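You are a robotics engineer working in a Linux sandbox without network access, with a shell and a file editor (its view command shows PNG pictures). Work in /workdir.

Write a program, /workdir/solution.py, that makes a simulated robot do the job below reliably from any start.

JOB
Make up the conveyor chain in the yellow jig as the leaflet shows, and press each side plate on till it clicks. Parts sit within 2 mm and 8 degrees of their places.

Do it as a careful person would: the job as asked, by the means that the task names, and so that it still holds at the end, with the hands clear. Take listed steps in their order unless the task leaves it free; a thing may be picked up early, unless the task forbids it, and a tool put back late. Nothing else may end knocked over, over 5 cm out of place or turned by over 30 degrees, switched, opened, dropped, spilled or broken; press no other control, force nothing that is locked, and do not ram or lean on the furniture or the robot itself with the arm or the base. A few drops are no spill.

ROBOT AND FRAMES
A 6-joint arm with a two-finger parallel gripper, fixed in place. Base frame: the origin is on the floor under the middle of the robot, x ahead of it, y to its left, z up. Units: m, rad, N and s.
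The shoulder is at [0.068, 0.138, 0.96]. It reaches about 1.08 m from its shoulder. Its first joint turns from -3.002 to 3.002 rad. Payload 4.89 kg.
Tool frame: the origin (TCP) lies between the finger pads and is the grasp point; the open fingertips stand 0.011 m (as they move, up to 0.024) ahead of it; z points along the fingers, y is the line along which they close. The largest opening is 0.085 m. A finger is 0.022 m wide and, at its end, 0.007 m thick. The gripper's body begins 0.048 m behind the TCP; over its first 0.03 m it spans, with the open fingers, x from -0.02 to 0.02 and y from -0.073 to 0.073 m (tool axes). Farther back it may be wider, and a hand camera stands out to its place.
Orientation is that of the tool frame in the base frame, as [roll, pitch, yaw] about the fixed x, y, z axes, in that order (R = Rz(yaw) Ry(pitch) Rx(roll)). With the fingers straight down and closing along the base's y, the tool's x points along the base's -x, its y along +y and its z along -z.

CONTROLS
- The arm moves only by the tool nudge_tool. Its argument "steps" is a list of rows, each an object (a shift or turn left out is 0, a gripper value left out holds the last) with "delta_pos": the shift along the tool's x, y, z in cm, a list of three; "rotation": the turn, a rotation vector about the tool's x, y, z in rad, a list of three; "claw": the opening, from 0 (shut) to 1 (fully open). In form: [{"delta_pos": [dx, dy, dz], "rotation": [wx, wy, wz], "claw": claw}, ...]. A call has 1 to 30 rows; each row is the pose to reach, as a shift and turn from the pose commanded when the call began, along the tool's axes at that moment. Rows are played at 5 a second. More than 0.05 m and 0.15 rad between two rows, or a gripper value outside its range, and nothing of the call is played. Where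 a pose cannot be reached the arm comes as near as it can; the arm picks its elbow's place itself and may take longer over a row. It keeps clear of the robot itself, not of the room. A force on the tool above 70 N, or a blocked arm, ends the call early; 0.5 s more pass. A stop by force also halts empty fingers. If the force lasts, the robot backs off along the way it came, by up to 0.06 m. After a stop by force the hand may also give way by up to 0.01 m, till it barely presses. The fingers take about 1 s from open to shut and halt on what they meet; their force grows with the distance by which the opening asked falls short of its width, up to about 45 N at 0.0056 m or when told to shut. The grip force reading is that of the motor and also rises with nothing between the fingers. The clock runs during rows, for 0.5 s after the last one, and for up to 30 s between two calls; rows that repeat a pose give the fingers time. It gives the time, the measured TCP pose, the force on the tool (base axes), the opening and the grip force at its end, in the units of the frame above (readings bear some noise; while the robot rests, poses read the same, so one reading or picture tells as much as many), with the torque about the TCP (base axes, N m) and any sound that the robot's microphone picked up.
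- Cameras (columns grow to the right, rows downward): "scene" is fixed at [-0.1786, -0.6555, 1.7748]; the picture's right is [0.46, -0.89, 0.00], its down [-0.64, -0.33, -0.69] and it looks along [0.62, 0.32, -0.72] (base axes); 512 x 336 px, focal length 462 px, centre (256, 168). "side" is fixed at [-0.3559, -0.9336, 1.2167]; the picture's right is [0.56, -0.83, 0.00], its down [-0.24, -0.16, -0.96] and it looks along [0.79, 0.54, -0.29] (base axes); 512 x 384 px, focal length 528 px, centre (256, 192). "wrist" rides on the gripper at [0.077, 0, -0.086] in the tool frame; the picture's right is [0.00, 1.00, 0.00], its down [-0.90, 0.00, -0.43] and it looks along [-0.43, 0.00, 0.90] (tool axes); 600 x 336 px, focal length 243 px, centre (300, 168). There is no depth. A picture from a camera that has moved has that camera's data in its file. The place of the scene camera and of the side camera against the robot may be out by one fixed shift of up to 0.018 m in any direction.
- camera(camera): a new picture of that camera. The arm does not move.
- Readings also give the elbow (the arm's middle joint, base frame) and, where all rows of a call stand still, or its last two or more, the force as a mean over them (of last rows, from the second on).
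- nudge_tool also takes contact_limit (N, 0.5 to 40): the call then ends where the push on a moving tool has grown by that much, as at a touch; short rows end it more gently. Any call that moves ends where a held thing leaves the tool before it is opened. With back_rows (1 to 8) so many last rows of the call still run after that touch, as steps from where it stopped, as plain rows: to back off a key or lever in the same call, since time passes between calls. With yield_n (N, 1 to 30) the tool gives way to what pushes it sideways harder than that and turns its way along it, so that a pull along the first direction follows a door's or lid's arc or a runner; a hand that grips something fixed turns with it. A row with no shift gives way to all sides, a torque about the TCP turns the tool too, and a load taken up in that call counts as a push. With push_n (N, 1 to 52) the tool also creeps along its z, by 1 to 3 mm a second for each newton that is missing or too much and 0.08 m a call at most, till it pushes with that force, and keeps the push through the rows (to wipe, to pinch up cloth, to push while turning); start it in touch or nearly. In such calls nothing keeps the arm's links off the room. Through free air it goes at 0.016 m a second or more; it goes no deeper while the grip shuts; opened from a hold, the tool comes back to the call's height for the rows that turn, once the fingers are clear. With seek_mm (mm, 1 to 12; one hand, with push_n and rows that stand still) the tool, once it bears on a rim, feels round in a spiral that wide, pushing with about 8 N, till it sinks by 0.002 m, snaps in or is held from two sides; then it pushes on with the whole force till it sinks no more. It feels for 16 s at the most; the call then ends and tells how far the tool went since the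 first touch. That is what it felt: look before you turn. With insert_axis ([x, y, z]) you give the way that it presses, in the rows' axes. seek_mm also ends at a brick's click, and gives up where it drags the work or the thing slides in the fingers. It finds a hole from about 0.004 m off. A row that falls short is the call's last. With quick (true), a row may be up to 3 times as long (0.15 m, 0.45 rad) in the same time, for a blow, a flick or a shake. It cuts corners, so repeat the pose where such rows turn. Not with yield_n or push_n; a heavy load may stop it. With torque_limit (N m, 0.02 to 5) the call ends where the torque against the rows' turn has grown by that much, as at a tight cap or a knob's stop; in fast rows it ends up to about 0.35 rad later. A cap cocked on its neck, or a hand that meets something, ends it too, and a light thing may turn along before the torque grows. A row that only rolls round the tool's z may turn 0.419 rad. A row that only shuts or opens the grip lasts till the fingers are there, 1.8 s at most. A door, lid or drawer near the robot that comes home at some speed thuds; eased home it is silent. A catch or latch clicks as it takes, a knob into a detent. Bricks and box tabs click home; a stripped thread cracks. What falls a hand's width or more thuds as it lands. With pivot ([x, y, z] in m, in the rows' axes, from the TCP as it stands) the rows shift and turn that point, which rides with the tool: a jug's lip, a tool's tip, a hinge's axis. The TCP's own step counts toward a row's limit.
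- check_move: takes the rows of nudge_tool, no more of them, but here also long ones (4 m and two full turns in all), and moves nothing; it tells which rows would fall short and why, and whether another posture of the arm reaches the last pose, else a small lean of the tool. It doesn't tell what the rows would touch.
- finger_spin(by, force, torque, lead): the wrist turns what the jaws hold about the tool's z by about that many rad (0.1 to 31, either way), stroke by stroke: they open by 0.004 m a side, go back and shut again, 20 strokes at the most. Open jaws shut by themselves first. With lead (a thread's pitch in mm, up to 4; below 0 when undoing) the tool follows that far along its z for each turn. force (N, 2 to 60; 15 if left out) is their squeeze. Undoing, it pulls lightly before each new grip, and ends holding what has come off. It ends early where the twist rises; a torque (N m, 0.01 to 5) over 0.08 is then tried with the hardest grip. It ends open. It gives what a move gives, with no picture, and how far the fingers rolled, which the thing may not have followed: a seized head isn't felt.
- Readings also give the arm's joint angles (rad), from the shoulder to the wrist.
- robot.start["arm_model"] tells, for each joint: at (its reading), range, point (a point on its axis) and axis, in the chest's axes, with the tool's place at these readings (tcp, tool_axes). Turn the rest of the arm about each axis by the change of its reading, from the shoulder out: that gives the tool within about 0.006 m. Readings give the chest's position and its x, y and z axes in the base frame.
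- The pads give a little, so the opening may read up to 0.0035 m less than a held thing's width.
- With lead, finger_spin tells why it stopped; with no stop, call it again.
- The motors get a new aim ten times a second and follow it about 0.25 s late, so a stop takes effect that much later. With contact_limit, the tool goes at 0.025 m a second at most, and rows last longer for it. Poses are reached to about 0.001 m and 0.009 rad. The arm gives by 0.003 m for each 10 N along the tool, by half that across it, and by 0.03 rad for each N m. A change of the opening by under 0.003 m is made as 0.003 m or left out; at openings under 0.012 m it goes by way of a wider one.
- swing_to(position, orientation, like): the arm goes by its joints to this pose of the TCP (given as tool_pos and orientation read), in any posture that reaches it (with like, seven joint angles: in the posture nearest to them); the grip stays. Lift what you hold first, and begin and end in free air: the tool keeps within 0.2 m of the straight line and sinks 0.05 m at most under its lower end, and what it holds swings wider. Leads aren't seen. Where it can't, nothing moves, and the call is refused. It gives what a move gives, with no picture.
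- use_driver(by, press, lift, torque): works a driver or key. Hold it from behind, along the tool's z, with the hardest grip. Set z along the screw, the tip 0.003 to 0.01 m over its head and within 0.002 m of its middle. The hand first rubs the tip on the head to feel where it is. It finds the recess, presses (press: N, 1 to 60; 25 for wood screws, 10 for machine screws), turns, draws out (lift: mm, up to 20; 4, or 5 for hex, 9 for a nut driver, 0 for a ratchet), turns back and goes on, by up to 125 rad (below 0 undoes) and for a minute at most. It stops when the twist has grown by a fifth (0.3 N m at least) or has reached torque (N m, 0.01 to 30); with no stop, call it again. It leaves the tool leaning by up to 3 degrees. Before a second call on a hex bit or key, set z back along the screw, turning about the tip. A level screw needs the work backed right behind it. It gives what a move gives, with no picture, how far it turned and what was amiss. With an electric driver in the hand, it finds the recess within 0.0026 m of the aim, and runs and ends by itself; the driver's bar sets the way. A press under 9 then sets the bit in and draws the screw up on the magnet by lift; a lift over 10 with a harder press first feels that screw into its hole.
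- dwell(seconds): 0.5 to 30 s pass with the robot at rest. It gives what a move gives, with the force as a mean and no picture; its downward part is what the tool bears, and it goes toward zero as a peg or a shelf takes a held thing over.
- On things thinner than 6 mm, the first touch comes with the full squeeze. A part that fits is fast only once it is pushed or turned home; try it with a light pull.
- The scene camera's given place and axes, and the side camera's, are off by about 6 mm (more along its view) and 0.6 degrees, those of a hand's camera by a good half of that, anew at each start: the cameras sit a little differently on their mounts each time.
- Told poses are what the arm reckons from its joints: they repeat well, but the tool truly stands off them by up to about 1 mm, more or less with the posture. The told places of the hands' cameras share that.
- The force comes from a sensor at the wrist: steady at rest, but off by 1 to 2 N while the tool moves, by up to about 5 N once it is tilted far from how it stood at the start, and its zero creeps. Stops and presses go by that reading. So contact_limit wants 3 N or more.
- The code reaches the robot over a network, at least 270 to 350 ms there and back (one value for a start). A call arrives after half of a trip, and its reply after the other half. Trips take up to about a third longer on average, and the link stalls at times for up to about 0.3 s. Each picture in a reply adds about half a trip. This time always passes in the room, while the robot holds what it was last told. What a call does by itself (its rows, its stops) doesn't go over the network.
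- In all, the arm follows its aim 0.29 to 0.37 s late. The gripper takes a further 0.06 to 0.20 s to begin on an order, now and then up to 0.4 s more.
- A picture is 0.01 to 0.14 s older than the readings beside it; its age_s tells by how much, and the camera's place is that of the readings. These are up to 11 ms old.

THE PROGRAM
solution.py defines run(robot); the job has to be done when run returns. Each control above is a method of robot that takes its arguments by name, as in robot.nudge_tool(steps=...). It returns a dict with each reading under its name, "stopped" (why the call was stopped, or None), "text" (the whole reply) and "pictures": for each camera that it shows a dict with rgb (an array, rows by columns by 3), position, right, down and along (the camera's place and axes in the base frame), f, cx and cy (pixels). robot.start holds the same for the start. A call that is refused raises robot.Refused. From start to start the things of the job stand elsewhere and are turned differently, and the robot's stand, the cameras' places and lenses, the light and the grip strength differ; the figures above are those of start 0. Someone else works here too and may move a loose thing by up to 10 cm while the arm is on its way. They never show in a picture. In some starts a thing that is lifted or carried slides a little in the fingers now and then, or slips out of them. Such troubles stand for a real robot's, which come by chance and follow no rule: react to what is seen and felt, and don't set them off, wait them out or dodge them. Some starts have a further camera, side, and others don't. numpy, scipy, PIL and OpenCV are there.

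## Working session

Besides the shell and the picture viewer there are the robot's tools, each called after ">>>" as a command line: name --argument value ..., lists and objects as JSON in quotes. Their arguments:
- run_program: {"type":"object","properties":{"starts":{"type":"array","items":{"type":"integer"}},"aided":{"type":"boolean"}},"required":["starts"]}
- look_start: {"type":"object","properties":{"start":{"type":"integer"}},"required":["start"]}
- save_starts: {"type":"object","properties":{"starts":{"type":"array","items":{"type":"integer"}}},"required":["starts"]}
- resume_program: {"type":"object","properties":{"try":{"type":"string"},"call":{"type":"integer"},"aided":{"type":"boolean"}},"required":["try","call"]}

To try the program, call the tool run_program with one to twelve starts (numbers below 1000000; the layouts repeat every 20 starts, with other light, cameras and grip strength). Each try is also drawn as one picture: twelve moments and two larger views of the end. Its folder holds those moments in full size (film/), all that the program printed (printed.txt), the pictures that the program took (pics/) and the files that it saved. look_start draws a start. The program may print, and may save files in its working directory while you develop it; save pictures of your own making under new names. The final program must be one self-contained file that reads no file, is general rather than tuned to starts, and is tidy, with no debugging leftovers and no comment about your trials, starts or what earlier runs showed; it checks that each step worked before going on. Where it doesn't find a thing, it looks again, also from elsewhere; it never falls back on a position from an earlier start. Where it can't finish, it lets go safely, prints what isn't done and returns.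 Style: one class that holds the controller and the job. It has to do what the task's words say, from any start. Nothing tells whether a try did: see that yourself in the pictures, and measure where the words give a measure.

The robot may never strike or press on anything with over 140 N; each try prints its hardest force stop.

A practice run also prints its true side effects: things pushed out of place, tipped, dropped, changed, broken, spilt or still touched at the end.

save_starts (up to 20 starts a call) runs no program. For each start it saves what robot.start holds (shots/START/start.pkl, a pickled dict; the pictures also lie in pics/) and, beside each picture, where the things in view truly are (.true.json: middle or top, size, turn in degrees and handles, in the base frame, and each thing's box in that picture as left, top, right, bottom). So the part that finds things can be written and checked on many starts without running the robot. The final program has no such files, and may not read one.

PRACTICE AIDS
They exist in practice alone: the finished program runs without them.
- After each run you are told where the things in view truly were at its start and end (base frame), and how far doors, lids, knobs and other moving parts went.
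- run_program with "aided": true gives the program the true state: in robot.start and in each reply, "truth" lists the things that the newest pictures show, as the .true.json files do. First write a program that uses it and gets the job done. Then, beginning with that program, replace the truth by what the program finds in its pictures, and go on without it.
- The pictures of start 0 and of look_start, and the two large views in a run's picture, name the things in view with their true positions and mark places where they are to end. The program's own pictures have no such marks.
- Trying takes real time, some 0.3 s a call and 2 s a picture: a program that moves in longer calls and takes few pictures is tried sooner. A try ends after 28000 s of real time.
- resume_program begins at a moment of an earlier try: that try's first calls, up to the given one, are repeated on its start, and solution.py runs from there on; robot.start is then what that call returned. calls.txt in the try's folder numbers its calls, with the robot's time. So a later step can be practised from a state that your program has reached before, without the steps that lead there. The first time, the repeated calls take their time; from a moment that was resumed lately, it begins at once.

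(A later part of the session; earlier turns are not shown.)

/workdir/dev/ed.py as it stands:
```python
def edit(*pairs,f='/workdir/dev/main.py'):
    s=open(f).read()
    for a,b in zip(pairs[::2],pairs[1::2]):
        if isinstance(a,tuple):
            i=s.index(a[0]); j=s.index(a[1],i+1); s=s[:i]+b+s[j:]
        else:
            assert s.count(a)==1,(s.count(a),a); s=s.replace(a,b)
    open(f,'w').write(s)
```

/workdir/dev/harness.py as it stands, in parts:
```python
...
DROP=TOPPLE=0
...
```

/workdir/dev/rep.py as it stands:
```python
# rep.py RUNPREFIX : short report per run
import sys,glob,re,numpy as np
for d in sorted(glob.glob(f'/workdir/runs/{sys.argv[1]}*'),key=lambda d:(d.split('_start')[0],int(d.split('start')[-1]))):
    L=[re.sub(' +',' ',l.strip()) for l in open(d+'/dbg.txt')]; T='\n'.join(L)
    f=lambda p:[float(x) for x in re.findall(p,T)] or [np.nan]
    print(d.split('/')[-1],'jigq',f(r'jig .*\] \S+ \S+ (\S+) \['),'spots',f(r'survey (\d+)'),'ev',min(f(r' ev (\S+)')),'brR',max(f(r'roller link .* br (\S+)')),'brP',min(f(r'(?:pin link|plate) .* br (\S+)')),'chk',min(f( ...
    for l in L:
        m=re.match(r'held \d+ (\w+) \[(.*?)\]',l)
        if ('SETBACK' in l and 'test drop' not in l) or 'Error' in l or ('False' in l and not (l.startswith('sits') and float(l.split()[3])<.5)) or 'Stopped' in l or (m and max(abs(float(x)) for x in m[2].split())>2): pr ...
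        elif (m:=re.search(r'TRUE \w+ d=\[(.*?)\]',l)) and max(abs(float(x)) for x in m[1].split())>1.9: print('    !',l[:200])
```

>>> run_program --starts '[41,42,48,40]' --aided true

```text
start 41: the program crashed; ended at 0 s after 0 calls; force stops 0; side effects: none; picture: runs/012_start41/film.png
truly, at the start (base frame, m): chain jig middle [0.438, 0.339, 0.757], turned -45.0 degrees; pin link middle [0.165, 0.458, 0.775], turned -50.0 degrees; pin link middle [0.23, 0.513, 0.775], turned -50.0 degrees; pin link middle [0.295, 0.568, 0.775], turned -50.0 degrees; roller link middle [0.457, 0.435, 0.75], turned 178.0 degrees; roller link middle [0.203, 0.614, 0.762], turned -50.0 degrees; roller link middle [0.431, 0.224, 0.75], turned -43.0 degrees; roller link middle [0.697, 0.089, 0.762], turned -46.0 degrees; side plate middle [0.537, 0.068, 0.766], turned -46.0 degrees; side plate middle [0.599, 0.127, 0.766], turned -46.0 degrees; side plate middle [0.66, 0.185, 0.766], turned -46.0 degrees; parts board middle [0.201, 0.547, 0.75], turned -50.0 degrees; chain leaflet middle [0.658, 0.569, 0.873], turned -45.0 degrees
truly, at the end (base frame, m): chain jig middle [0.438, 0.339, 0.757], turned -45.0 degrees; pin link middle [0.165, 0.458, 0.775], turned -50.0 degrees; pin link middle [0.23, 0.513, 0.775], turned -50.0 degrees; pin link middle [0.295, 0.568, 0.775], turned -50.0 degrees; roller link middle [0.457, 0.435, 0.75], turned 178.0 degrees; roller link middle [0.203, 0.614, 0.762], turned -50.0 degrees; roller link middle [0.431, 0.224, 0.75], turned -43.0 degrees; roller link middle [0.697, 0.089, 0.762], turned -46.0 degrees; side plate middle [0.537, 0.068, 0.766], turned -46.0 degrees; side plate middle [0.599, 0.127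, 0.766], turned -46.0 degrees; side plate middle [0.66, 0.185, 0.766], turned -46.0 degrees; parts board middle [0.201, 0.547, 0.75], turned -50.0 degrees; chain leaflet middle [0.658, 0.569, 0.873], turned -45.0 degrees
Traceback (most recent call last):
  File "solution.py", line 945, in run
    try: Dev(Spy(robot)).run()
         ~~~~~~~~~~~~~~~~~~~^^
  File "solution.py", line 861, in run
    self.measure_jig()
    ~~~~~~~~~~~~~~~~^^
  File "solution.py", line 905, in measure_jig
    log('rough',six(s.jig)); super().measure_jig(); log('jig',six(s.jig),'lens',six(s.lens_shift),s.grey,s.bench_red,getattr(s,'quality',0),[(t['centre'],t['yaw']) for t in s.robot.truth if t['name']=='chain jig'])
    ~~~^^^^^^^^^^^^^^^^^^^^
  File "solution.py", line 880, in log
    def log(*a): print(*[f'{x:.2f}' if isinstance(x,(float,np.floating)) else x for x in a],file=LOG,flush=True)
                 ~~~~~^^^^^^^^^^^^^^^^^^^^^^^^^^^^^^^^^^^^^^^^^^^^^^^^^^^^^^^^^^^^^^^^^^^^^^^^^^^^^^^^^^^^^^^^^^
TypeError: print() got an unexpected keyword argument 'file'

During handling of the above exception, another exception occurred:

Traceback (most recent call last):
  File "solution.py", line 946, in run
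    except Exception: log(traceback.format_exc()); raise
                      ~~~^^^^^^^^^^^^^^^^^^^^^^^^
  File "solution.py", line 880, in log
    def log(*a): print(*[f'{x:.2f}' if isinstance(x,(float,np.floating)) else x for x in a],file=LOG,flush=True)
                 ~~~~~^^^^^^^^^^^^^^^^^^^^^^^^^^^^^^^^^^^^^^^^^^^^^^^^^^^^^^^^^^^^^^^^^^^^^^^^^^^^^^^^^^^^^^^^^^
TypeError: print() got an unexpected keyword argument 'file'

start 42: the program crashed; ended at 0 s after 0 calls; force stops 0; side effects: none; picture: runs/012_start42/film.png
truly, at the start (base frame, m): chain jig middle [0.474, 0.516, 0.757], turned -45.0 degrees; pin link middle [0.227, 0.618, 0.775], turned -40.0 degrees; pin link middle [0.281, 0.683, 0.775], turned -40.0 degrees; pin link middle [0.335, 0.749, 0.775], turned -40.0 degrees; roller link middle [0.309, 0.477, 0.75], turned 169.0 degrees; roller link middle [0.237, 0.778, 0.762], turned -40.0 degrees; roller link middle [0.761, 0.207, 0.75], turned -116.0 degrees; roller link middle [0.722, 0.27, 0.762], turned -53.0 degrees; side plate middle [0.561, 0.268, 0.766], turned -53.0 degrees; side plate middle [0.629, 0.319, 0.766], turned -53.0 degrees; side plate middle [0.697, 0.37, 0.766], turned -53.0 degrees; parts board middle [0.656, 0.283, 0.752], turned -53.0 degrees
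truly, at the end (base frame, m): chain jig middle [0.474, 0.516, 0.757], turned -45.0 degrees; pin link middle [0.227, 0.618, 0.775], turned -40.0 degrees; pin link middle [0.281, 0.683, 0.775], turned -40.0 degrees; pin link middle [0.335, 0.749, 0.775], turned -40.0 degrees; roller link middle [0.309, 0.477, 0.75], turned 169.0 degrees; roller link middle [0.237, 0.778, 0.762], turned -40.0 degrees; roller link middle [0.761, 0.207, 0.75], turned -116.0 degrees; roller link middle [0.722, 0.27, 0.762], turned -53.0 degrees; side plate middle [0.561, 0.268, 0.766], turned -53.0 degrees; side plate middle [0.629, 0.319, 0.766], turned -53.0 degrees; side plate middle [0.697, 0.37, 0.766], turned -53.0 degrees; parts board middle [0.656, 0.283, 0.752], turned -53.0 degrees
Traceback (most recent call last):
  File "solution.py", line 945, in run
    try: Dev(Spy(robot)).run()
         ~~~~~~~~~~~~~~~~~~~^^
  File "solution.py", line 861, in run
    self.measure_jig()
    ~~~~~~~~~~~~~~~~^^
  File "solution.py", line 905, in measure_jig
    log('rough',six(s.jig)); super().measure_jig(); log('jig',six(s.jig),'lens',six(s.lens_shift),s.grey,s.bench_red,getattr(s,'quality',0),[(t['centre'],t['yaw']) for t in s.robot.truth if t['name']=='chain jig'])
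    ~~~^^^^^^^^^^^^^^^^^^^^
  File "solution.py", line 880, in log
    def log(*a): print(*[f'{x:.2f}' if isinstance(x,(float,np.floating)) else x for x in a],file=LOG,flush=True)
                 ~~~~~^^^^^^^^^^^^^^^^^^^^^^^^^^^^^^^^^^^^^^^^^^^^^^^^^^^^^^^^^^^^^^^^^^^^^^^^^^^^^^^^^^^^^^^^^^
TypeError: print() got an unexpected keyword argument 'file'

During handling of the above exception, another exception occurred:

Traceback (most recent call last):
  File "solution.py", line 946, in run
    except Exception: log(traceback.format_exc()); raise
                      ~~~^^^^^^^^^^^^^^^^^^^^^^^^
  File "solution.py", line 880, in log
    def log(*a): print(*[f'{x:.2f}' if isinstance(x,(float,np.floating)) else x for x in a],file=LOG,flush=True)
                 ~~~~~^^^^^^^^^^^^^^^^^^^^^^^^^^^^^^^^^^^^^^^^^^^^^^^^^^^^^^^^^^^^^^^^^^^^^^^^^^^^^^^^^^^^^^^^^^
TypeError: print() got an unexpected keyword argument 'file'

start 48: the program crashed; ended at 0 s after 0 calls; force stops 0; side effects: none; picture: runs/012_start48/film.png
truly, at the start (base frame, m): chain jig middle [0.403, 0.375, 0.757], turned -45.0 degrees; pin link middle [0.153, 0.474, 0.775], turned -41.0 degrees; pin link middle [0.209, 0.538, 0.775], turned -41.0 degrees; pin link middle [0.265, 0.601, 0.775], turned -41.0 degrees; roller link middle [0.122, 0.442, 0.762], turned -54.0 degrees; roller link middle [0.167, 0.634, 0.762], turned -41.0 degrees; roller link middle [0.64, 0.288, 0.756], turned 6.0 degrees; roller link middle [0.659, 0.117, 0.762], turned -45.0 degrees; side plate middle [0.5, 0.092, 0.766], turned -45.0 degrees; side plate middle [0.56, 0.152, 0.766], turned -45.0 degrees; side plate middle [0.62, 0.213, 0.766], turned -45.0 degrees; parts board middle [0.175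, 0.567, 0.75], turned -41.0 degrees
truly, at the end (base frame, m): chain jig middle [0.403, 0.375, 0.757], turned -45.0 degrees; pin link middle [0.153, 0.474, 0.775], turned -41.0 degrees; pin link middle [0.209, 0.538, 0.775], turned -41.0 degrees; pin link middle [0.265, 0.601, 0.775], turned -41.0 degrees; roller link middle [0.122, 0.442, 0.762], turned -54.0 degrees; roller link middle [0.167, 0.634, 0.762], turned -41.0 degrees; roller link middle [0.64, 0.288, 0.756], turned 6.0 degrees; roller link middle [0.659, 0.117, 0.762], turned -45.0 degrees; side plate middle [0.5, 0.092, 0.766], turned -45.0 degrees; side plate middle [0.56, 0.152, 0.766], turned -45.0 degrees; side plate middle [0.62, 0.213, 0.766], turned -45.0 degrees; parts board middle [0.175, 0.567, 0.75], turned -41.0 degrees
Traceback (most recent call last):
  File "solution.py", line 945, in run
    try: Dev(Spy(robot)).run()
         ~~~~~~~~~~~~~~~~~~~^^
  File "solution.py", line 861, in run
    self.measure_jig()
    ~~~~~~~~~~~~~~~~^^
  File "solution.py", line 905, in measure_jig
    log('rough',six(s.jig)); super().measure_jig(); log('jig',six(s.jig),'lens',six(s.lens_shift),s.grey,s.bench_red,getattr(s,'quality',0),[(t['centre'],t['yaw']) for t in s.robot.truth if t['name']=='chain jig'])
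    ~~~^^^^^^^^^^^^^^^^^^^^
  File "solution.py", line 880, in log
    def log(*a): print(*[f'{x:.2f}' if isinstance(x,(float,np.floating)) else x for x in a],file=LOG,flush=True)
                 ~~~~~^^^^^^^^^^^^^^^^^^^^^^^^^^^^^^^^^^^^^^^^^^^^^^^^^^^^^^^^^^^^^^^^^^^^^^^^^^^^^^^^^^^^^^^^^^
TypeError: print() got an unexpected keyword argument 'file'

During handling of the above exception, another exception occurred:

Traceback (most recent call last):
  File "solution.py", line 946, in run
    except Exception: log(traceback.format_exc()); raise
                      ~~~^^^^^^^^^^^^^^^^^^^^^^^^
  File "solution.py", line 880, in log
    def log(*a): print(*[f'{x:.2f}' if isinstance(x,(float,np.floating)) else x for x in a],file=LOG,flush=True)
                 ~~~~~^^^^^^^^^^^^^^^^^^^^^^^^^^^^^^^^^^^^^^^^^^^^^^^^^^^^^^^^^^^^^^^^^^^^^^^^^^^^^^^^^^^^^^^^^^
TypeError: print() got an unexpected keyword argument 'file'

start 40: the program crashed; ended at 0 s after 0 calls; force stops 0; side effects: none; picture: runs/012_start40/film.png
truly, at the start (base frame, m): chain jig middle [0.728, -0.262, 0.757], turned -135.0 degrees; pin link middle [0.825, -0.004, 0.775], turned -128.0 degrees; pin link middle [0.892, -0.057, 0.775], turned -128.0 degrees; pin link middle [0.959, -0.109, 0.775], turned -128.0 degrees; roller link middle [0.844, 0.075, 0.762], turned -135.0 degrees; roller link middle [0.986, -0.01, 0.762], turned -128.0 degrees; roller link middle [0.402, -0.526, 0.75], turned -49.0 degrees; roller link middle [0.495, -0.516, 0.762], turned -135.0 degrees; side plate middle [0.47, -0.357, 0.766], turned -135.0 degrees; side plate middle [0.53, -0.417, 0.766], turned -135.0 degrees; side plate middle [0.59, -0.477, 0.766], turned -135.0 degrees
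truly, at the end (base frame, m): chain jig middle [0.728, -0.262, 0.757], turned -135.0 degrees; pin link middle [0.825, -0.004, 0.775], turned -128.0 degrees; pin link middle [0.892, -0.057, 0.775], turned -128.0 degrees; pin link middle [0.959, -0.109, 0.775], turned -128.0 degrees; roller link middle [0.844, 0.075, 0.762], turned -135.0 degrees; roller link middle [0.986, -0.01, 0.762], turned -128.0 degrees; roller link middle [0.402, -0.526, 0.75], turned -49.0 degrees; roller link middle [0.495, -0.516, 0.762], turned -135.0 degrees; side plate middle [0.47, -0.357, 0.766], turned -135.0 degrees; side plate middle [0.53, -0.417, 0.766], turned -135.0 degrees; side plate middle [0.59, -0.477, 0.766], turned -135.0 degrees
Traceback (most recent call last):
  File "solution.py", line 945, in run
    try: Dev(Spy(robot)).run()
         ~~~~~~~~~~~~~~~~~~~^^
  File "solution.py", line 861, in run
    self.measure_jig()
    ~~~~~~~~~~~~~~~~^^
  File "solution.py", line 905, in measure_jig
    log('rough',six(s.jig)); super().measure_jig(); log('jig',six(s.jig),'lens',six(s.lens_shift),s.grey,s.bench_red,getattr(s,'quality',0),[(t['centre'],t['yaw']) for t in s.robot.truth if t['name']=='chain jig'])
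    ~~~^^^^^^^^^^^^^^^^^^^^
  File "solution.py", line 880, in log
    def log(*a): print(*[f'{x:.2f}' if isinstance(x,(float,np.floating)) else x for x in a],file=LOG,flush=True)
                 ~~~~~^^^^^^^^^^^^^^^^^^^^^^^^^^^^^^^^^^^^^^^^^^^^^^^^^^^^^^^^^^^^^^^^^^^^^^^^^^^^^^^^^^^^^^^^^^
TypeError: print() got an unexpected keyword argument 'file'

During handling of the above exception, another exception occurred:

Traceback (most recent call last):
  File "solution.py", line 946, in run
    except Exception: log(traceback.format_exc()); raise
                      ~~~^^^^^^^^^^^^^^^^^^^^^^^^
  File "solution.py", line 880, in log
    def log(*a): print(*[f'{x:.2f}' if isinstance(x,(float,np.floating)) else x for x in a],file=LOG,flush=True)
                 ~~~~~^^^^^^^^^^^^^^^^^^^^^^^^^^^^^^^^^^^^^^^^^^^^^^^^^^^^^^^^^^^^^^^^^^^^^^^^^^^^^^^^^^^^^^^^^^
TypeError: print() got an unexpected keyword argument 'file'
```

```bash
cd /workdir && python dev/rep.py 012 | cut -c1-230
```

```text
012_start40 jigq [nan] spots [nan] ev nan brR nan brP nan chk nan sit nan seek 0 none 0 down 0 snap [nan]
012_start41 jigq [nan] spots [nan] ev nan brR nan brP nan chk nan sit nan seek 0 none 0 down 0 snap [nan]
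012_start42 jigq [nan] spots [nan] ev nan brR nan brP nan chk nan sit nan seek 0 none 0 down 0 snap [nan]
012_start48 jigq [nan] spots [nan] ev nan brR nan brP nan chk nan sit nan seek 0 none 0 down 0 snap [nan]
```

```bash
cd /workdir && sed -i "s/^def log(\*a): print(/def log(*a): _print(/; s/except Exception: log(traceback.format_exc()); raise/except Exception as e: log(traceback.format_exc()); _print('CRASH',repr(e))/" dev/harness.py && (cat dev/main.py dev/harness.py; echo "DROP=1") > solution.py
```

```text
(no output)
```

>>> run_program --starts '[41,42,48,40]' --aided true

```text
start 41: the program ran to its end; ended at 773 s after 423 calls; force stops 0; side effects: none; picture: runs/013_start41/film.png
truly, at the start (base frame, m): chain jig middle [0.438, 0.339, 0.757], turned -45.0 degrees; pin link middle [0.165, 0.458, 0.775], turned -50.0 degrees; pin link middle [0.23, 0.513, 0.775], turned -50.0 degrees; pin link middle [0.295, 0.568, 0.775], turned -50.0 degrees; roller link middle [0.457, 0.435, 0.75], turned 178.0 degrees; roller link middle [0.203, 0.614, 0.762], turned -50.0 degrees; roller link middle [0.431, 0.224, 0.75], turned -43.0 degrees; roller link middle [0.697, 0.089, 0.762], turned -46.0 degrees; side plate middle [0.537, 0.068, 0.766], turned -46.0 degrees; side plate middle [0.599, 0.127, 0.766], turned -46.0 degrees; side plate middle [0.66, 0.185, 0.766], turned -46.0 degrees; parts board middle [0.201, 0.547, 0.75], turned -50.0 degrees; chain leaflet middle [0.658, 0.569, 0.873], turned -45.0 degrees
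truly, at the end (base frame, m): chain jig middle [0.438, 0.34, 0.757], turned -45.0 degrees; pin link middle [0.439, 0.34, 0.77], turned 135.0 degrees; pin link middle [0.342, 0.333, 0.746], turned -47.0 degrees; pin link middle [0.492, 0.286, 0.77], turned -46.0 degrees; roller link middle [0.412, 0.366, 0.768], turned 135.0 degrees; roller link middle [0.466, 0.313, 0.768], turned 135.0 degrees; roller link middle [0.358, 0.421, 0.767], turned -44.0 degrees; roller link middle [0.519, 0.259, 0.768], turned -45.0 degrees; side plate middle [0.537, 0.068, 0.766], turned -46.0 degrees; side plate middle [0.589, 0.139, 0.765], turned -48.0 degrees; side plate middle [0.385, 0.394, 0.779], turned -45.0 degrees; parts board middle [0.201, 0.55, 0.75], turned -51.0 degrees; chain leaflet middle [0.658, 0.569, 0.873], turned -45.0 degrees; parts board middle [0.63, 0.094, 0.752], turned -46.0 degrees
Setback: something is in the fingers' way at the roller link
Setback: something is in the fingers' way at the roller link
Stopped, as a side plate did not click. Not done: side plate

start 42: the program ran to its end; ended at 675 s after 365 calls; force stops 0; side effects: ch rollers0 on the floor; picture: runs/013_start42/film.png
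truly, at the start (base frame, m): chain jig middle [0.474, 0.516, 0.757], turned -45.0 degrees; pin link middle [0.227, 0.618, 0.775], turned -40.0 degrees; pin link middle [0.281, 0.683, 0.775], turned -40.0 degrees; pin link middle [0.335, 0.749, 0.775], turned -40.0 degrees; roller link middle [0.309, 0.477, 0.75], turned 169.0 degrees; roller link middle [0.237, 0.778, 0.762], turned -40.0 degrees; roller link middle [0.761, 0.207, 0.75], turned -116.0 degrees; roller link middle [0.722, 0.27, 0.762], turned -53.0 degrees; side plate middle [0.561, 0.268, 0.766], turned -53.0 degrees; side plate middle [0.629, 0.319, 0.766], turned -53.0 degrees; side plate middle [0.697, 0.37, 0.766], turned -53.0 degrees; parts board middle [0.656, 0.283, 0.752], turned -53.0 degrees
truly, at the end (base frame, m): chain jig middle [0.474, 0.516, 0.757], turned -45.0 degrees; pin link middle [0.42, 0.57, 0.77], turned -45.0 degrees; pin link middle [0.473, 0.516, 0.77], turned -45.0 degrees; pin link middle [0.528, 0.463, 0.77], turned -45.0 degrees; roller link middle [0.505, -0.289, 0.011], turned -13.0 degrees; roller link middle [0.329, 0.637, 0.758], turned -12.0 degrees; roller link middle [0.761, 0.207, 0.75], turned -116.0 degrees; roller link middle [0.722, 0.27, 0.762], turned -53.0 degrees; side plate middle [0.561, 0.268, 0.766], turned -53.0 degrees; side plate middle [0.629, 0.319, 0.766], turned -53.0 degrees; side plate middle [0.697, 0.37, 0.766], turned -53.0 degrees; parts board middle [0.246, 0.712, 0.75], turned -40.0 degrees; chain leaflet middle [0.676, 0.74, 0.873], turned -36.0 degrees
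roller link slipped out of the fingers.
Setback: something is in the fingers' way at the roller link
Setback: something is in the fingers' way at the roller link
Setback: something is in the fingers' way at the roller link
Setback: something is in the fingers' way at the roller link
Setback: something is in the fingers' way at the roller link
roller link is no longer where it was seen.
Setback: something is in the fingers' way at the roller link
Setback: something is in the fingers' way at the roller link
Setback: something is in the fingers' way at the roller link
roller link is no longer where it was seen.
Stopped, as a roller link could not be laid in its place. No

start 48: the program ran to its end; ended at 903 s after 536 calls; force stops 0; side effects: none; picture: runs/013_start48/film.png
truly, at the start (base frame, m): chain jig middle [0.403, 0.375, 0.757], turned -45.0 degrees; pin link middle [0.153, 0.474, 0.775], turned -41.0 degrees; pin link middle [0.209, 0.538, 0.775], turned -41.0 degrees; pin link middle [0.265, 0.601, 0.775], turned -41.0 degrees; roller link middle [0.122, 0.442, 0.762], turned -54.0 degrees; roller link middle [0.167, 0.634, 0.762], turned -41.0 degrees; roller link middle [0.64, 0.288, 0.756], turned 6.0 degrees; roller link middle [0.659, 0.117, 0.762], turned -45.0 degrees; side plate middle [0.5, 0.092, 0.766], turned -45.0 degrees; side plate middle [0.56, 0.152, 0.766], turned -45.0 degrees; side plate middle [0.62, 0.213, 0.766], turned -45.0 degrees; parts board middle [0.175, 0.567, 0.75], turned -41.0 degrees
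truly, at the end (base frame, m): chain jig middle [0.403, 0.375, 0.757], turned -45.0 degrees; pin link middle [0.351, 0.432, 0.772], turned -45.0 degrees; pin link middle [0.326, 0.296, 0.755], turned -143.0 degrees; pin link middle [0.265, 0.601, 0.775], turned -41.0 degrees; roller link middle [0.122, 0.442, 0.762], turned -54.0 degrees; roller link middle [0.167, 0.634, 0.762], turned -41.0 degrees; roller link middle [0.64, 0.288, 0.756], turned 6.0 degrees; roller link middle [0.659, 0.117, 0.762], turned -45.0 degrees; side plate middle [0.5, 0.092, 0.766], turned -45.0 degrees; side plate middle [0.56, 0.152, 0.766], turned -45.0 degrees; side plate middle [0.62, 0.213, 0.766], turned -45.0 degrees; parts board middle [0.175, 0.567, 0.75], turned -41.0 degrees; chain leaflet middle [0.619, 0.605, 0.873], turned -46.0 degrees
pin link did not go in.
pin link did not go in.
pin link did not go in.
pin link slipped out of the fingers.
pin link did not go in.
pin link did not go in.
pin link did not go in.
pin link did not go in.
pin link did not go in.
pin link did not go in.
pin link did not go in.
Stopped, as a pin link could not be laid in its place. Not d

start 40: the program ran to its end; ended at 1648 s after 875 calls; force stops 0; side effects: none; picture: runs/013_start40/film.png
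truly, at the start (base frame, m): chain jig middle [0.728, -0.262, 0.757], turned -135.0 degrees; pin link middle [0.825, -0.004, 0.775], turned -128.0 degrees; pin link middle [0.892, -0.057, 0.775], turned -128.0 degrees; pin link middle [0.959, -0.109, 0.775], turned -128.0 degrees; roller link middle [0.844, 0.075, 0.762], turned -135.0 degrees; roller link middle [0.986, -0.01, 0.762], turned -128.0 degrees; roller link middle [0.402, -0.526, 0.75], turned -49.0 degrees; roller link middle [0.495, -0.516, 0.762], turned -135.0 degrees; side plate middle [0.47, -0.357, 0.766], turned -135.0 degrees; side plate middle [0.53, -0.417, 0.766], turned -135.0 degrees; side plate middle [0.59, -0.477, 0.766], turned -135.0 degrees
truly, at the end (base frame, m): chain jig middle [0.728, -0.262, 0.757], turned -135.0 degrees; pin link middle [0.674, -0.315, 0.77], turned 45.0 degrees; pin link middle [0.782, -0.208, 0.77], turned -134.0 degrees; pin link middle [0.728, -0.261, 0.77], turned -136.0 degrees; roller link middle [0.701, -0.288, 0.768], turned -136.0 degrees; roller link middle [0.756, -0.235, 0.768], turned 44.0 degrees; roller link middle [0.647, -0.342, 0.768], turned -134.0 degrees; roller link middle [0.809, -0.181, 0.768], turned -135.0 degrees; side plate middle [0.47, -0.357, 0.766], turned -135.0 degrees; side plate middle [0.782, -0.208, 0.779], turned -134.0 degrees; side plate middle [0.674, -0.34, 0.76], turned -131.0 degrees; parts board middle [0.499, -0.449, 0.752], turned -135.0 degrees; chain leaflet middle [0.953, -0.472, 0.873], turned -125.0 degrees; parts board middle [0.922, -0.019, 0.75], turned -128.0 degrees
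roller link slipped out of the fingers.
Setback: something is in the fingers' way at the side plate.
fingers missed the side plate.
Setback: something is in the fingers' way at the side plate.
fingers missed the side plate.
Setback: something is in the fingers' way at the side plate.
arm stopped short.
Stopped, as the arm stopped short. Not done: side plate at p
Could not withdraw: the arm stopped short.
```

```bash
cd /workdir && python dev/rep.py 013 | cut -c1-200 | uniq -c | head -60
```

```text
      1 013_start40 jigq [0.95] spots [10.0, 11.0, 10.0, 10.0, 9.0, 9.0, 10.0, 7.0, 6.0] ev 10.79 brR 0.72 brP 0.83 chk 0.43 sit 0.71 seek 0 none 14 down 7 snap [30.0]
      1     ! sits 23 False 0.28 [ 0.09 -1.07 1.73 -0.03 -0.21 0.36] TRUE pin d=[-151.4 -69.91 -12.52] yaw7.0 tilt103
      1     ! sits 47 False 0.30 [ 0.7 -0.91 1.28 -0.13 0.28 -0.19] TRUE pin d=[-75.61 0.17 -0.52] yaw0.0 tilt0
      1     ! sits 171 False 0.32 [ 0.12 -1.02 1.84 0.33 0.36 0.11] TRUE pin d=[-76.15 -0.5 -0.52] yaw0.0 tilt0
      1     ! inspect 173 [ 59. -26.] roller link [ 77.4 -9.5 -6.8 -5.3 -100.4 -143.7] q 0.57 ev 10.79 br 0.72 TRUE pin d=[78.44 6.72 5.14] yaw-1.8 tilt0
      1     ! sits 212 False 0.22 [-0.41 -0.52 -0.02 0.73 -0.01 -1.6 ] TRUE pin d=[38.69 0.17 2.48] yaw0.0 tilt0
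      1      SETBACK Setback: the roller link slipped out of the fingers.
      1     ! sits 229 False 0.24 [-0.34 -0.58 -2.29 -0.37 -0.17 -0.54] TRUE rol d=[ 3.51 -13.95 0.48] yaw-69.0 tilt0
      1     ! sits 243 False 0.23 [ 0.04 -0.11 -2.15 0.41 -0.09 1.01] TRUE pin d=[-38.05 0.92 2.48] yaw-1.0 tilt0
      1     ! sits 268 False 0.17 [-0.25 -0.23 -0.34 -0.28 0.04 0.81] TRUE pin d=[-37.88 -0.46 2.48] yaw0.0 tilt0
      1     ! sits 298 False 0.21 [-0.28 -0.9 1.57 -0.03 0.13 1.44] TRUE pin d=[ 0.75 0.21 -10.82] yaw-2.0 tilt0
      1      SETBACK Setback: something is in the fingers' way at the side plate.
      1     ! sits 303 False 0.25 [-0.29 -0.82 1.63 0.05 -0.17 1.89] TRUE pin d=[ 0.75 0.21 -10.82] yaw-2.0 tilt0
      1      SETBACK Setback: the fingers missed the side plate.
      1     ! sits 308 False 0.23 [-1.14 -0.99 1.61 0.04 -0.18 1.78] TRUE pin d=[ -0.66 0.21 -10.82] yaw-1.0 tilt0
      1      SETBACK Setback: something is in the fingers' way at the side plate.
      1     ! sits 313 False 0.22 [-0.53 -0.56 0.9 -0.06 0.02 2.6 ] TRUE pin d=[ -0.66 0.21 -10.82] yaw-1.0 tilt0
      1      SETBACK Setback: the fingers missed the side plate.
      1     ! sits 318 False 0.22 [-0.09 -1.11 1.07 0.03 0.05 2. ] TRUE pin d=[ 0.05 -0.5 -10.82] yaw-1.0 tilt0
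      1      SETBACK Setback: something is in the fingers' way at the side plate.
      1     ! sits 323 False 0.22 [-0.21 -0.75 1.05 -0.1 0.06 1.95] TRUE pin d=[ 0.05 -0.5 -10.82] yaw-1.0 tilt0
      1      SETBACK Setback: the arm stopped short.
      1      END Stopped, as the arm stopped short. Not done: side plate at pitch 0, side plate at pitch 2.
      1 013_start41 jigq [0.99] spots [10.0] ev 10.62 brR 0.46 brP 0.78 chk 0.47 sit 0.73 seek 0 none 0 down 3 snap [nan]
      1     ! sits 23 False 0.29 [-0.14 -0.86 2.01 0.87 0.16 -0.19] TRUE rol d=[ 21.37 80.84 -20.53] yaw43.0 tilt0
      1     ! sits 37 False 0.29 [-0.1 -0.8 2.61 0.74 -0.1 -0.57] TRUE pin d=[-76.02 0.22 -0.53] yaw0.0 tilt0
      1     ! sits 54 False 0.26 [-0.29 -0.82 2.16 1.25 0.08 -0.3 ] TRUE pin d=[-76.56 -0.46 -0.53] yaw0.0 tilt0
      1     ! sits 65 False 0.27 [-0.32 0.06 -0.58 -0.73 0.28 0.92] TRUE rol d=[30.5 2.34 0.47] yaw4.0 tilt73
      1     ! sits 79 False 0.35 [ 1.86 0.38 -4.26 0.1 -0.27 -2.02] TRUE rol d=[-2.57 11.55 -0.53] yaw43.0 tilt0
      1      SETBACK Setback: something is in the fingers' way at the roller link.
      1     ! sits 84 False 0.34 [ 1.84 0.31 -3.96 0.21 0.33 -1.77] TRUE rol d=[-2.57 11.55 -0.53] yaw43.0 tilt0
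      1      SETBACK Setback: something is in the fingers' way at the roller link.
      1     ! sits 89 False 0.36 [ 2.03 0.37 -3.8 0.51 -0.02 -1.61] TRUE rol d=[-2.57 11.55 -0.53] yaw43.0 tilt0
      1     ! sits 103 False 0.27 [ 1.12 0.23 -1.85 -0.02 0.16 0.94] TRUE pin d=[37.91 0.98 2.47] yaw-1.0 tilt0
      1     ! sits 114 False 0.30 [ 0.73 -1.2 -1.55 -0.42 0.41 -0.27] TRUE pin d=[-37.58 0.28 2.47] yaw-1.0 tilt0
      1     ! sits 125 False 0.39 [ 0.04 0.05 -4.35 -0.01 0.13 -0.54] TRUE rol d=[ 38.37 0.24 -12.83] yaw0.0 tilt0
      1      END Stopped, as a side plate did not click. Not done: side plate at pitch -2, side plate at pitch 0, side plate at pitch 2.
      1 013_start42 jigq [0.96] spots [10.0, 9.0, 9.0] ev 18.68 brR 0.46 brP 1.13 chk 0.38 sit 0.79 seek 0 none 2 down 0 snap [nan]
      1     ! sits 23 False 0.29 [-0.13 -0.58 2.18 -0.27 -0.27 2.45] TRUE rol d=[ -12.04 -144.06 -20.39] yaw34.0 tilt0
      1     ! sits 34 False 0.27 [-0.31 -0.57 1.97 0.74 -0.27 2.26] TRUE pin d=[-75.47 0.18 -0.39] yaw-0.0 tilt0
      1     ! sits 51 False 0.40 [ 0.15 0.2 1.32 0.99 -0.62 -1.85] TRUE pin d=[-7.42 0.14 1.61] yaw-1.0 tilt4
      1      held 55 True [ 0.78 -0.5 -0.3 -0.85 -2.52 0.51] open 44.50 TRUE pin d=[-0.49 -0.41 -0.75] yaw0.7 tilt3
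      1     ! sits 62 False 0.19 [-0.12 0.02 -1.08 -0.77 0.18 0.62] TRUE pin d=[38.83 0.18 2.61] yaw-0.0 tilt0
      1      SETBACK Setback: the roller link slipped out of the fingers.
      1     ! sits 78 False 0.20 [-0.41 0.21 -1.39 -0.6 0.15 -0.05] TRUE pin d=[38.83 0.18 2.61] yaw-0.0 tilt0
      1     ! inspect 91 [-191. -18.] roller link [-181.3 -26.7 3.7 20.5 -114.2 -100.6] q 0.65 ev 19.43 br 0.34 TRUE rol d=[-0.29 -2.63 2.26] yaw3.9 tilt98
      1      SETBACK Setback: something is in the fingers' way at the roller link.
      1     ! sits 94 False 0.20 [-0.33 -0.16 -0.94 -0.74 0.13 -0.14] TRUE pin d=[38.83 0.18 2.61] yaw-0.0 tilt0
      1      SETBACK Setback: something is in the fingers' way at the roller link.
      1     ! sits 99 False 0.20 [-0. 0.02 -1.35 -0.61 0.42 0.64] TRUE pin d=[38.83 0.18 2.61] yaw-0.0 tilt0
      1     ! inspect 101 [-182. -26.] roller link [-181. -26.7 3.2 20.3 -114.6 -100.4] q 0.65 ev 19.08 br 0.34 TRUE rol d=[ 0.07 -2.13 2.41] yaw4.1 tilt98
      1      SETBACK Setback: something is in the fingers' way at the roller link.
      1     ! sits 104 False 0.20 [-0.04 -0.06 -1.47 -1.03 0.29 -0.04] TRUE pin d=[38.83 0.18 2.61] yaw-0.0 tilt0
      1     ! inspect 106 [-181. -27.] roller link [-181.4 -26.5 2.8 18.2 -112.9 -98.5] q 0.67 ev 21.89 br 0.35 TRUE rol d=[-0.35 -1.76 1.99] yaw3.2 tilt98
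      1      SETBACK Setback: something is in the fingers' way at the roller link.
      1     ! sits 109 False 0.20 [-0.19 0.12 -1.48 -0.74 0.13 0.03] TRUE pin d=[38.83 0.18 2.61] yaw-0.0 tilt0
      1      SETBACK Setback: something is in the fingers' way at the roller link.
      1     ! sits 114 False 0.19 [-0.25 -0.12 -0.98 -0.73 0.26 0.77] TRUE pin d=[38.83 0.18 2.61] yaw-0.0 tilt0
      1     ! inspect 116 [-182. -26.] roller link [-181.2 -26.9 3.5 19.5 -114. -100.9] q 0.67 ev 21.89 br 0.36 TRUE rol d=[-0.19 -2.52 2.49] yaw4.3 tilt98
      1      SETBACK Setback: the roller link is no longer where it was seen.
```

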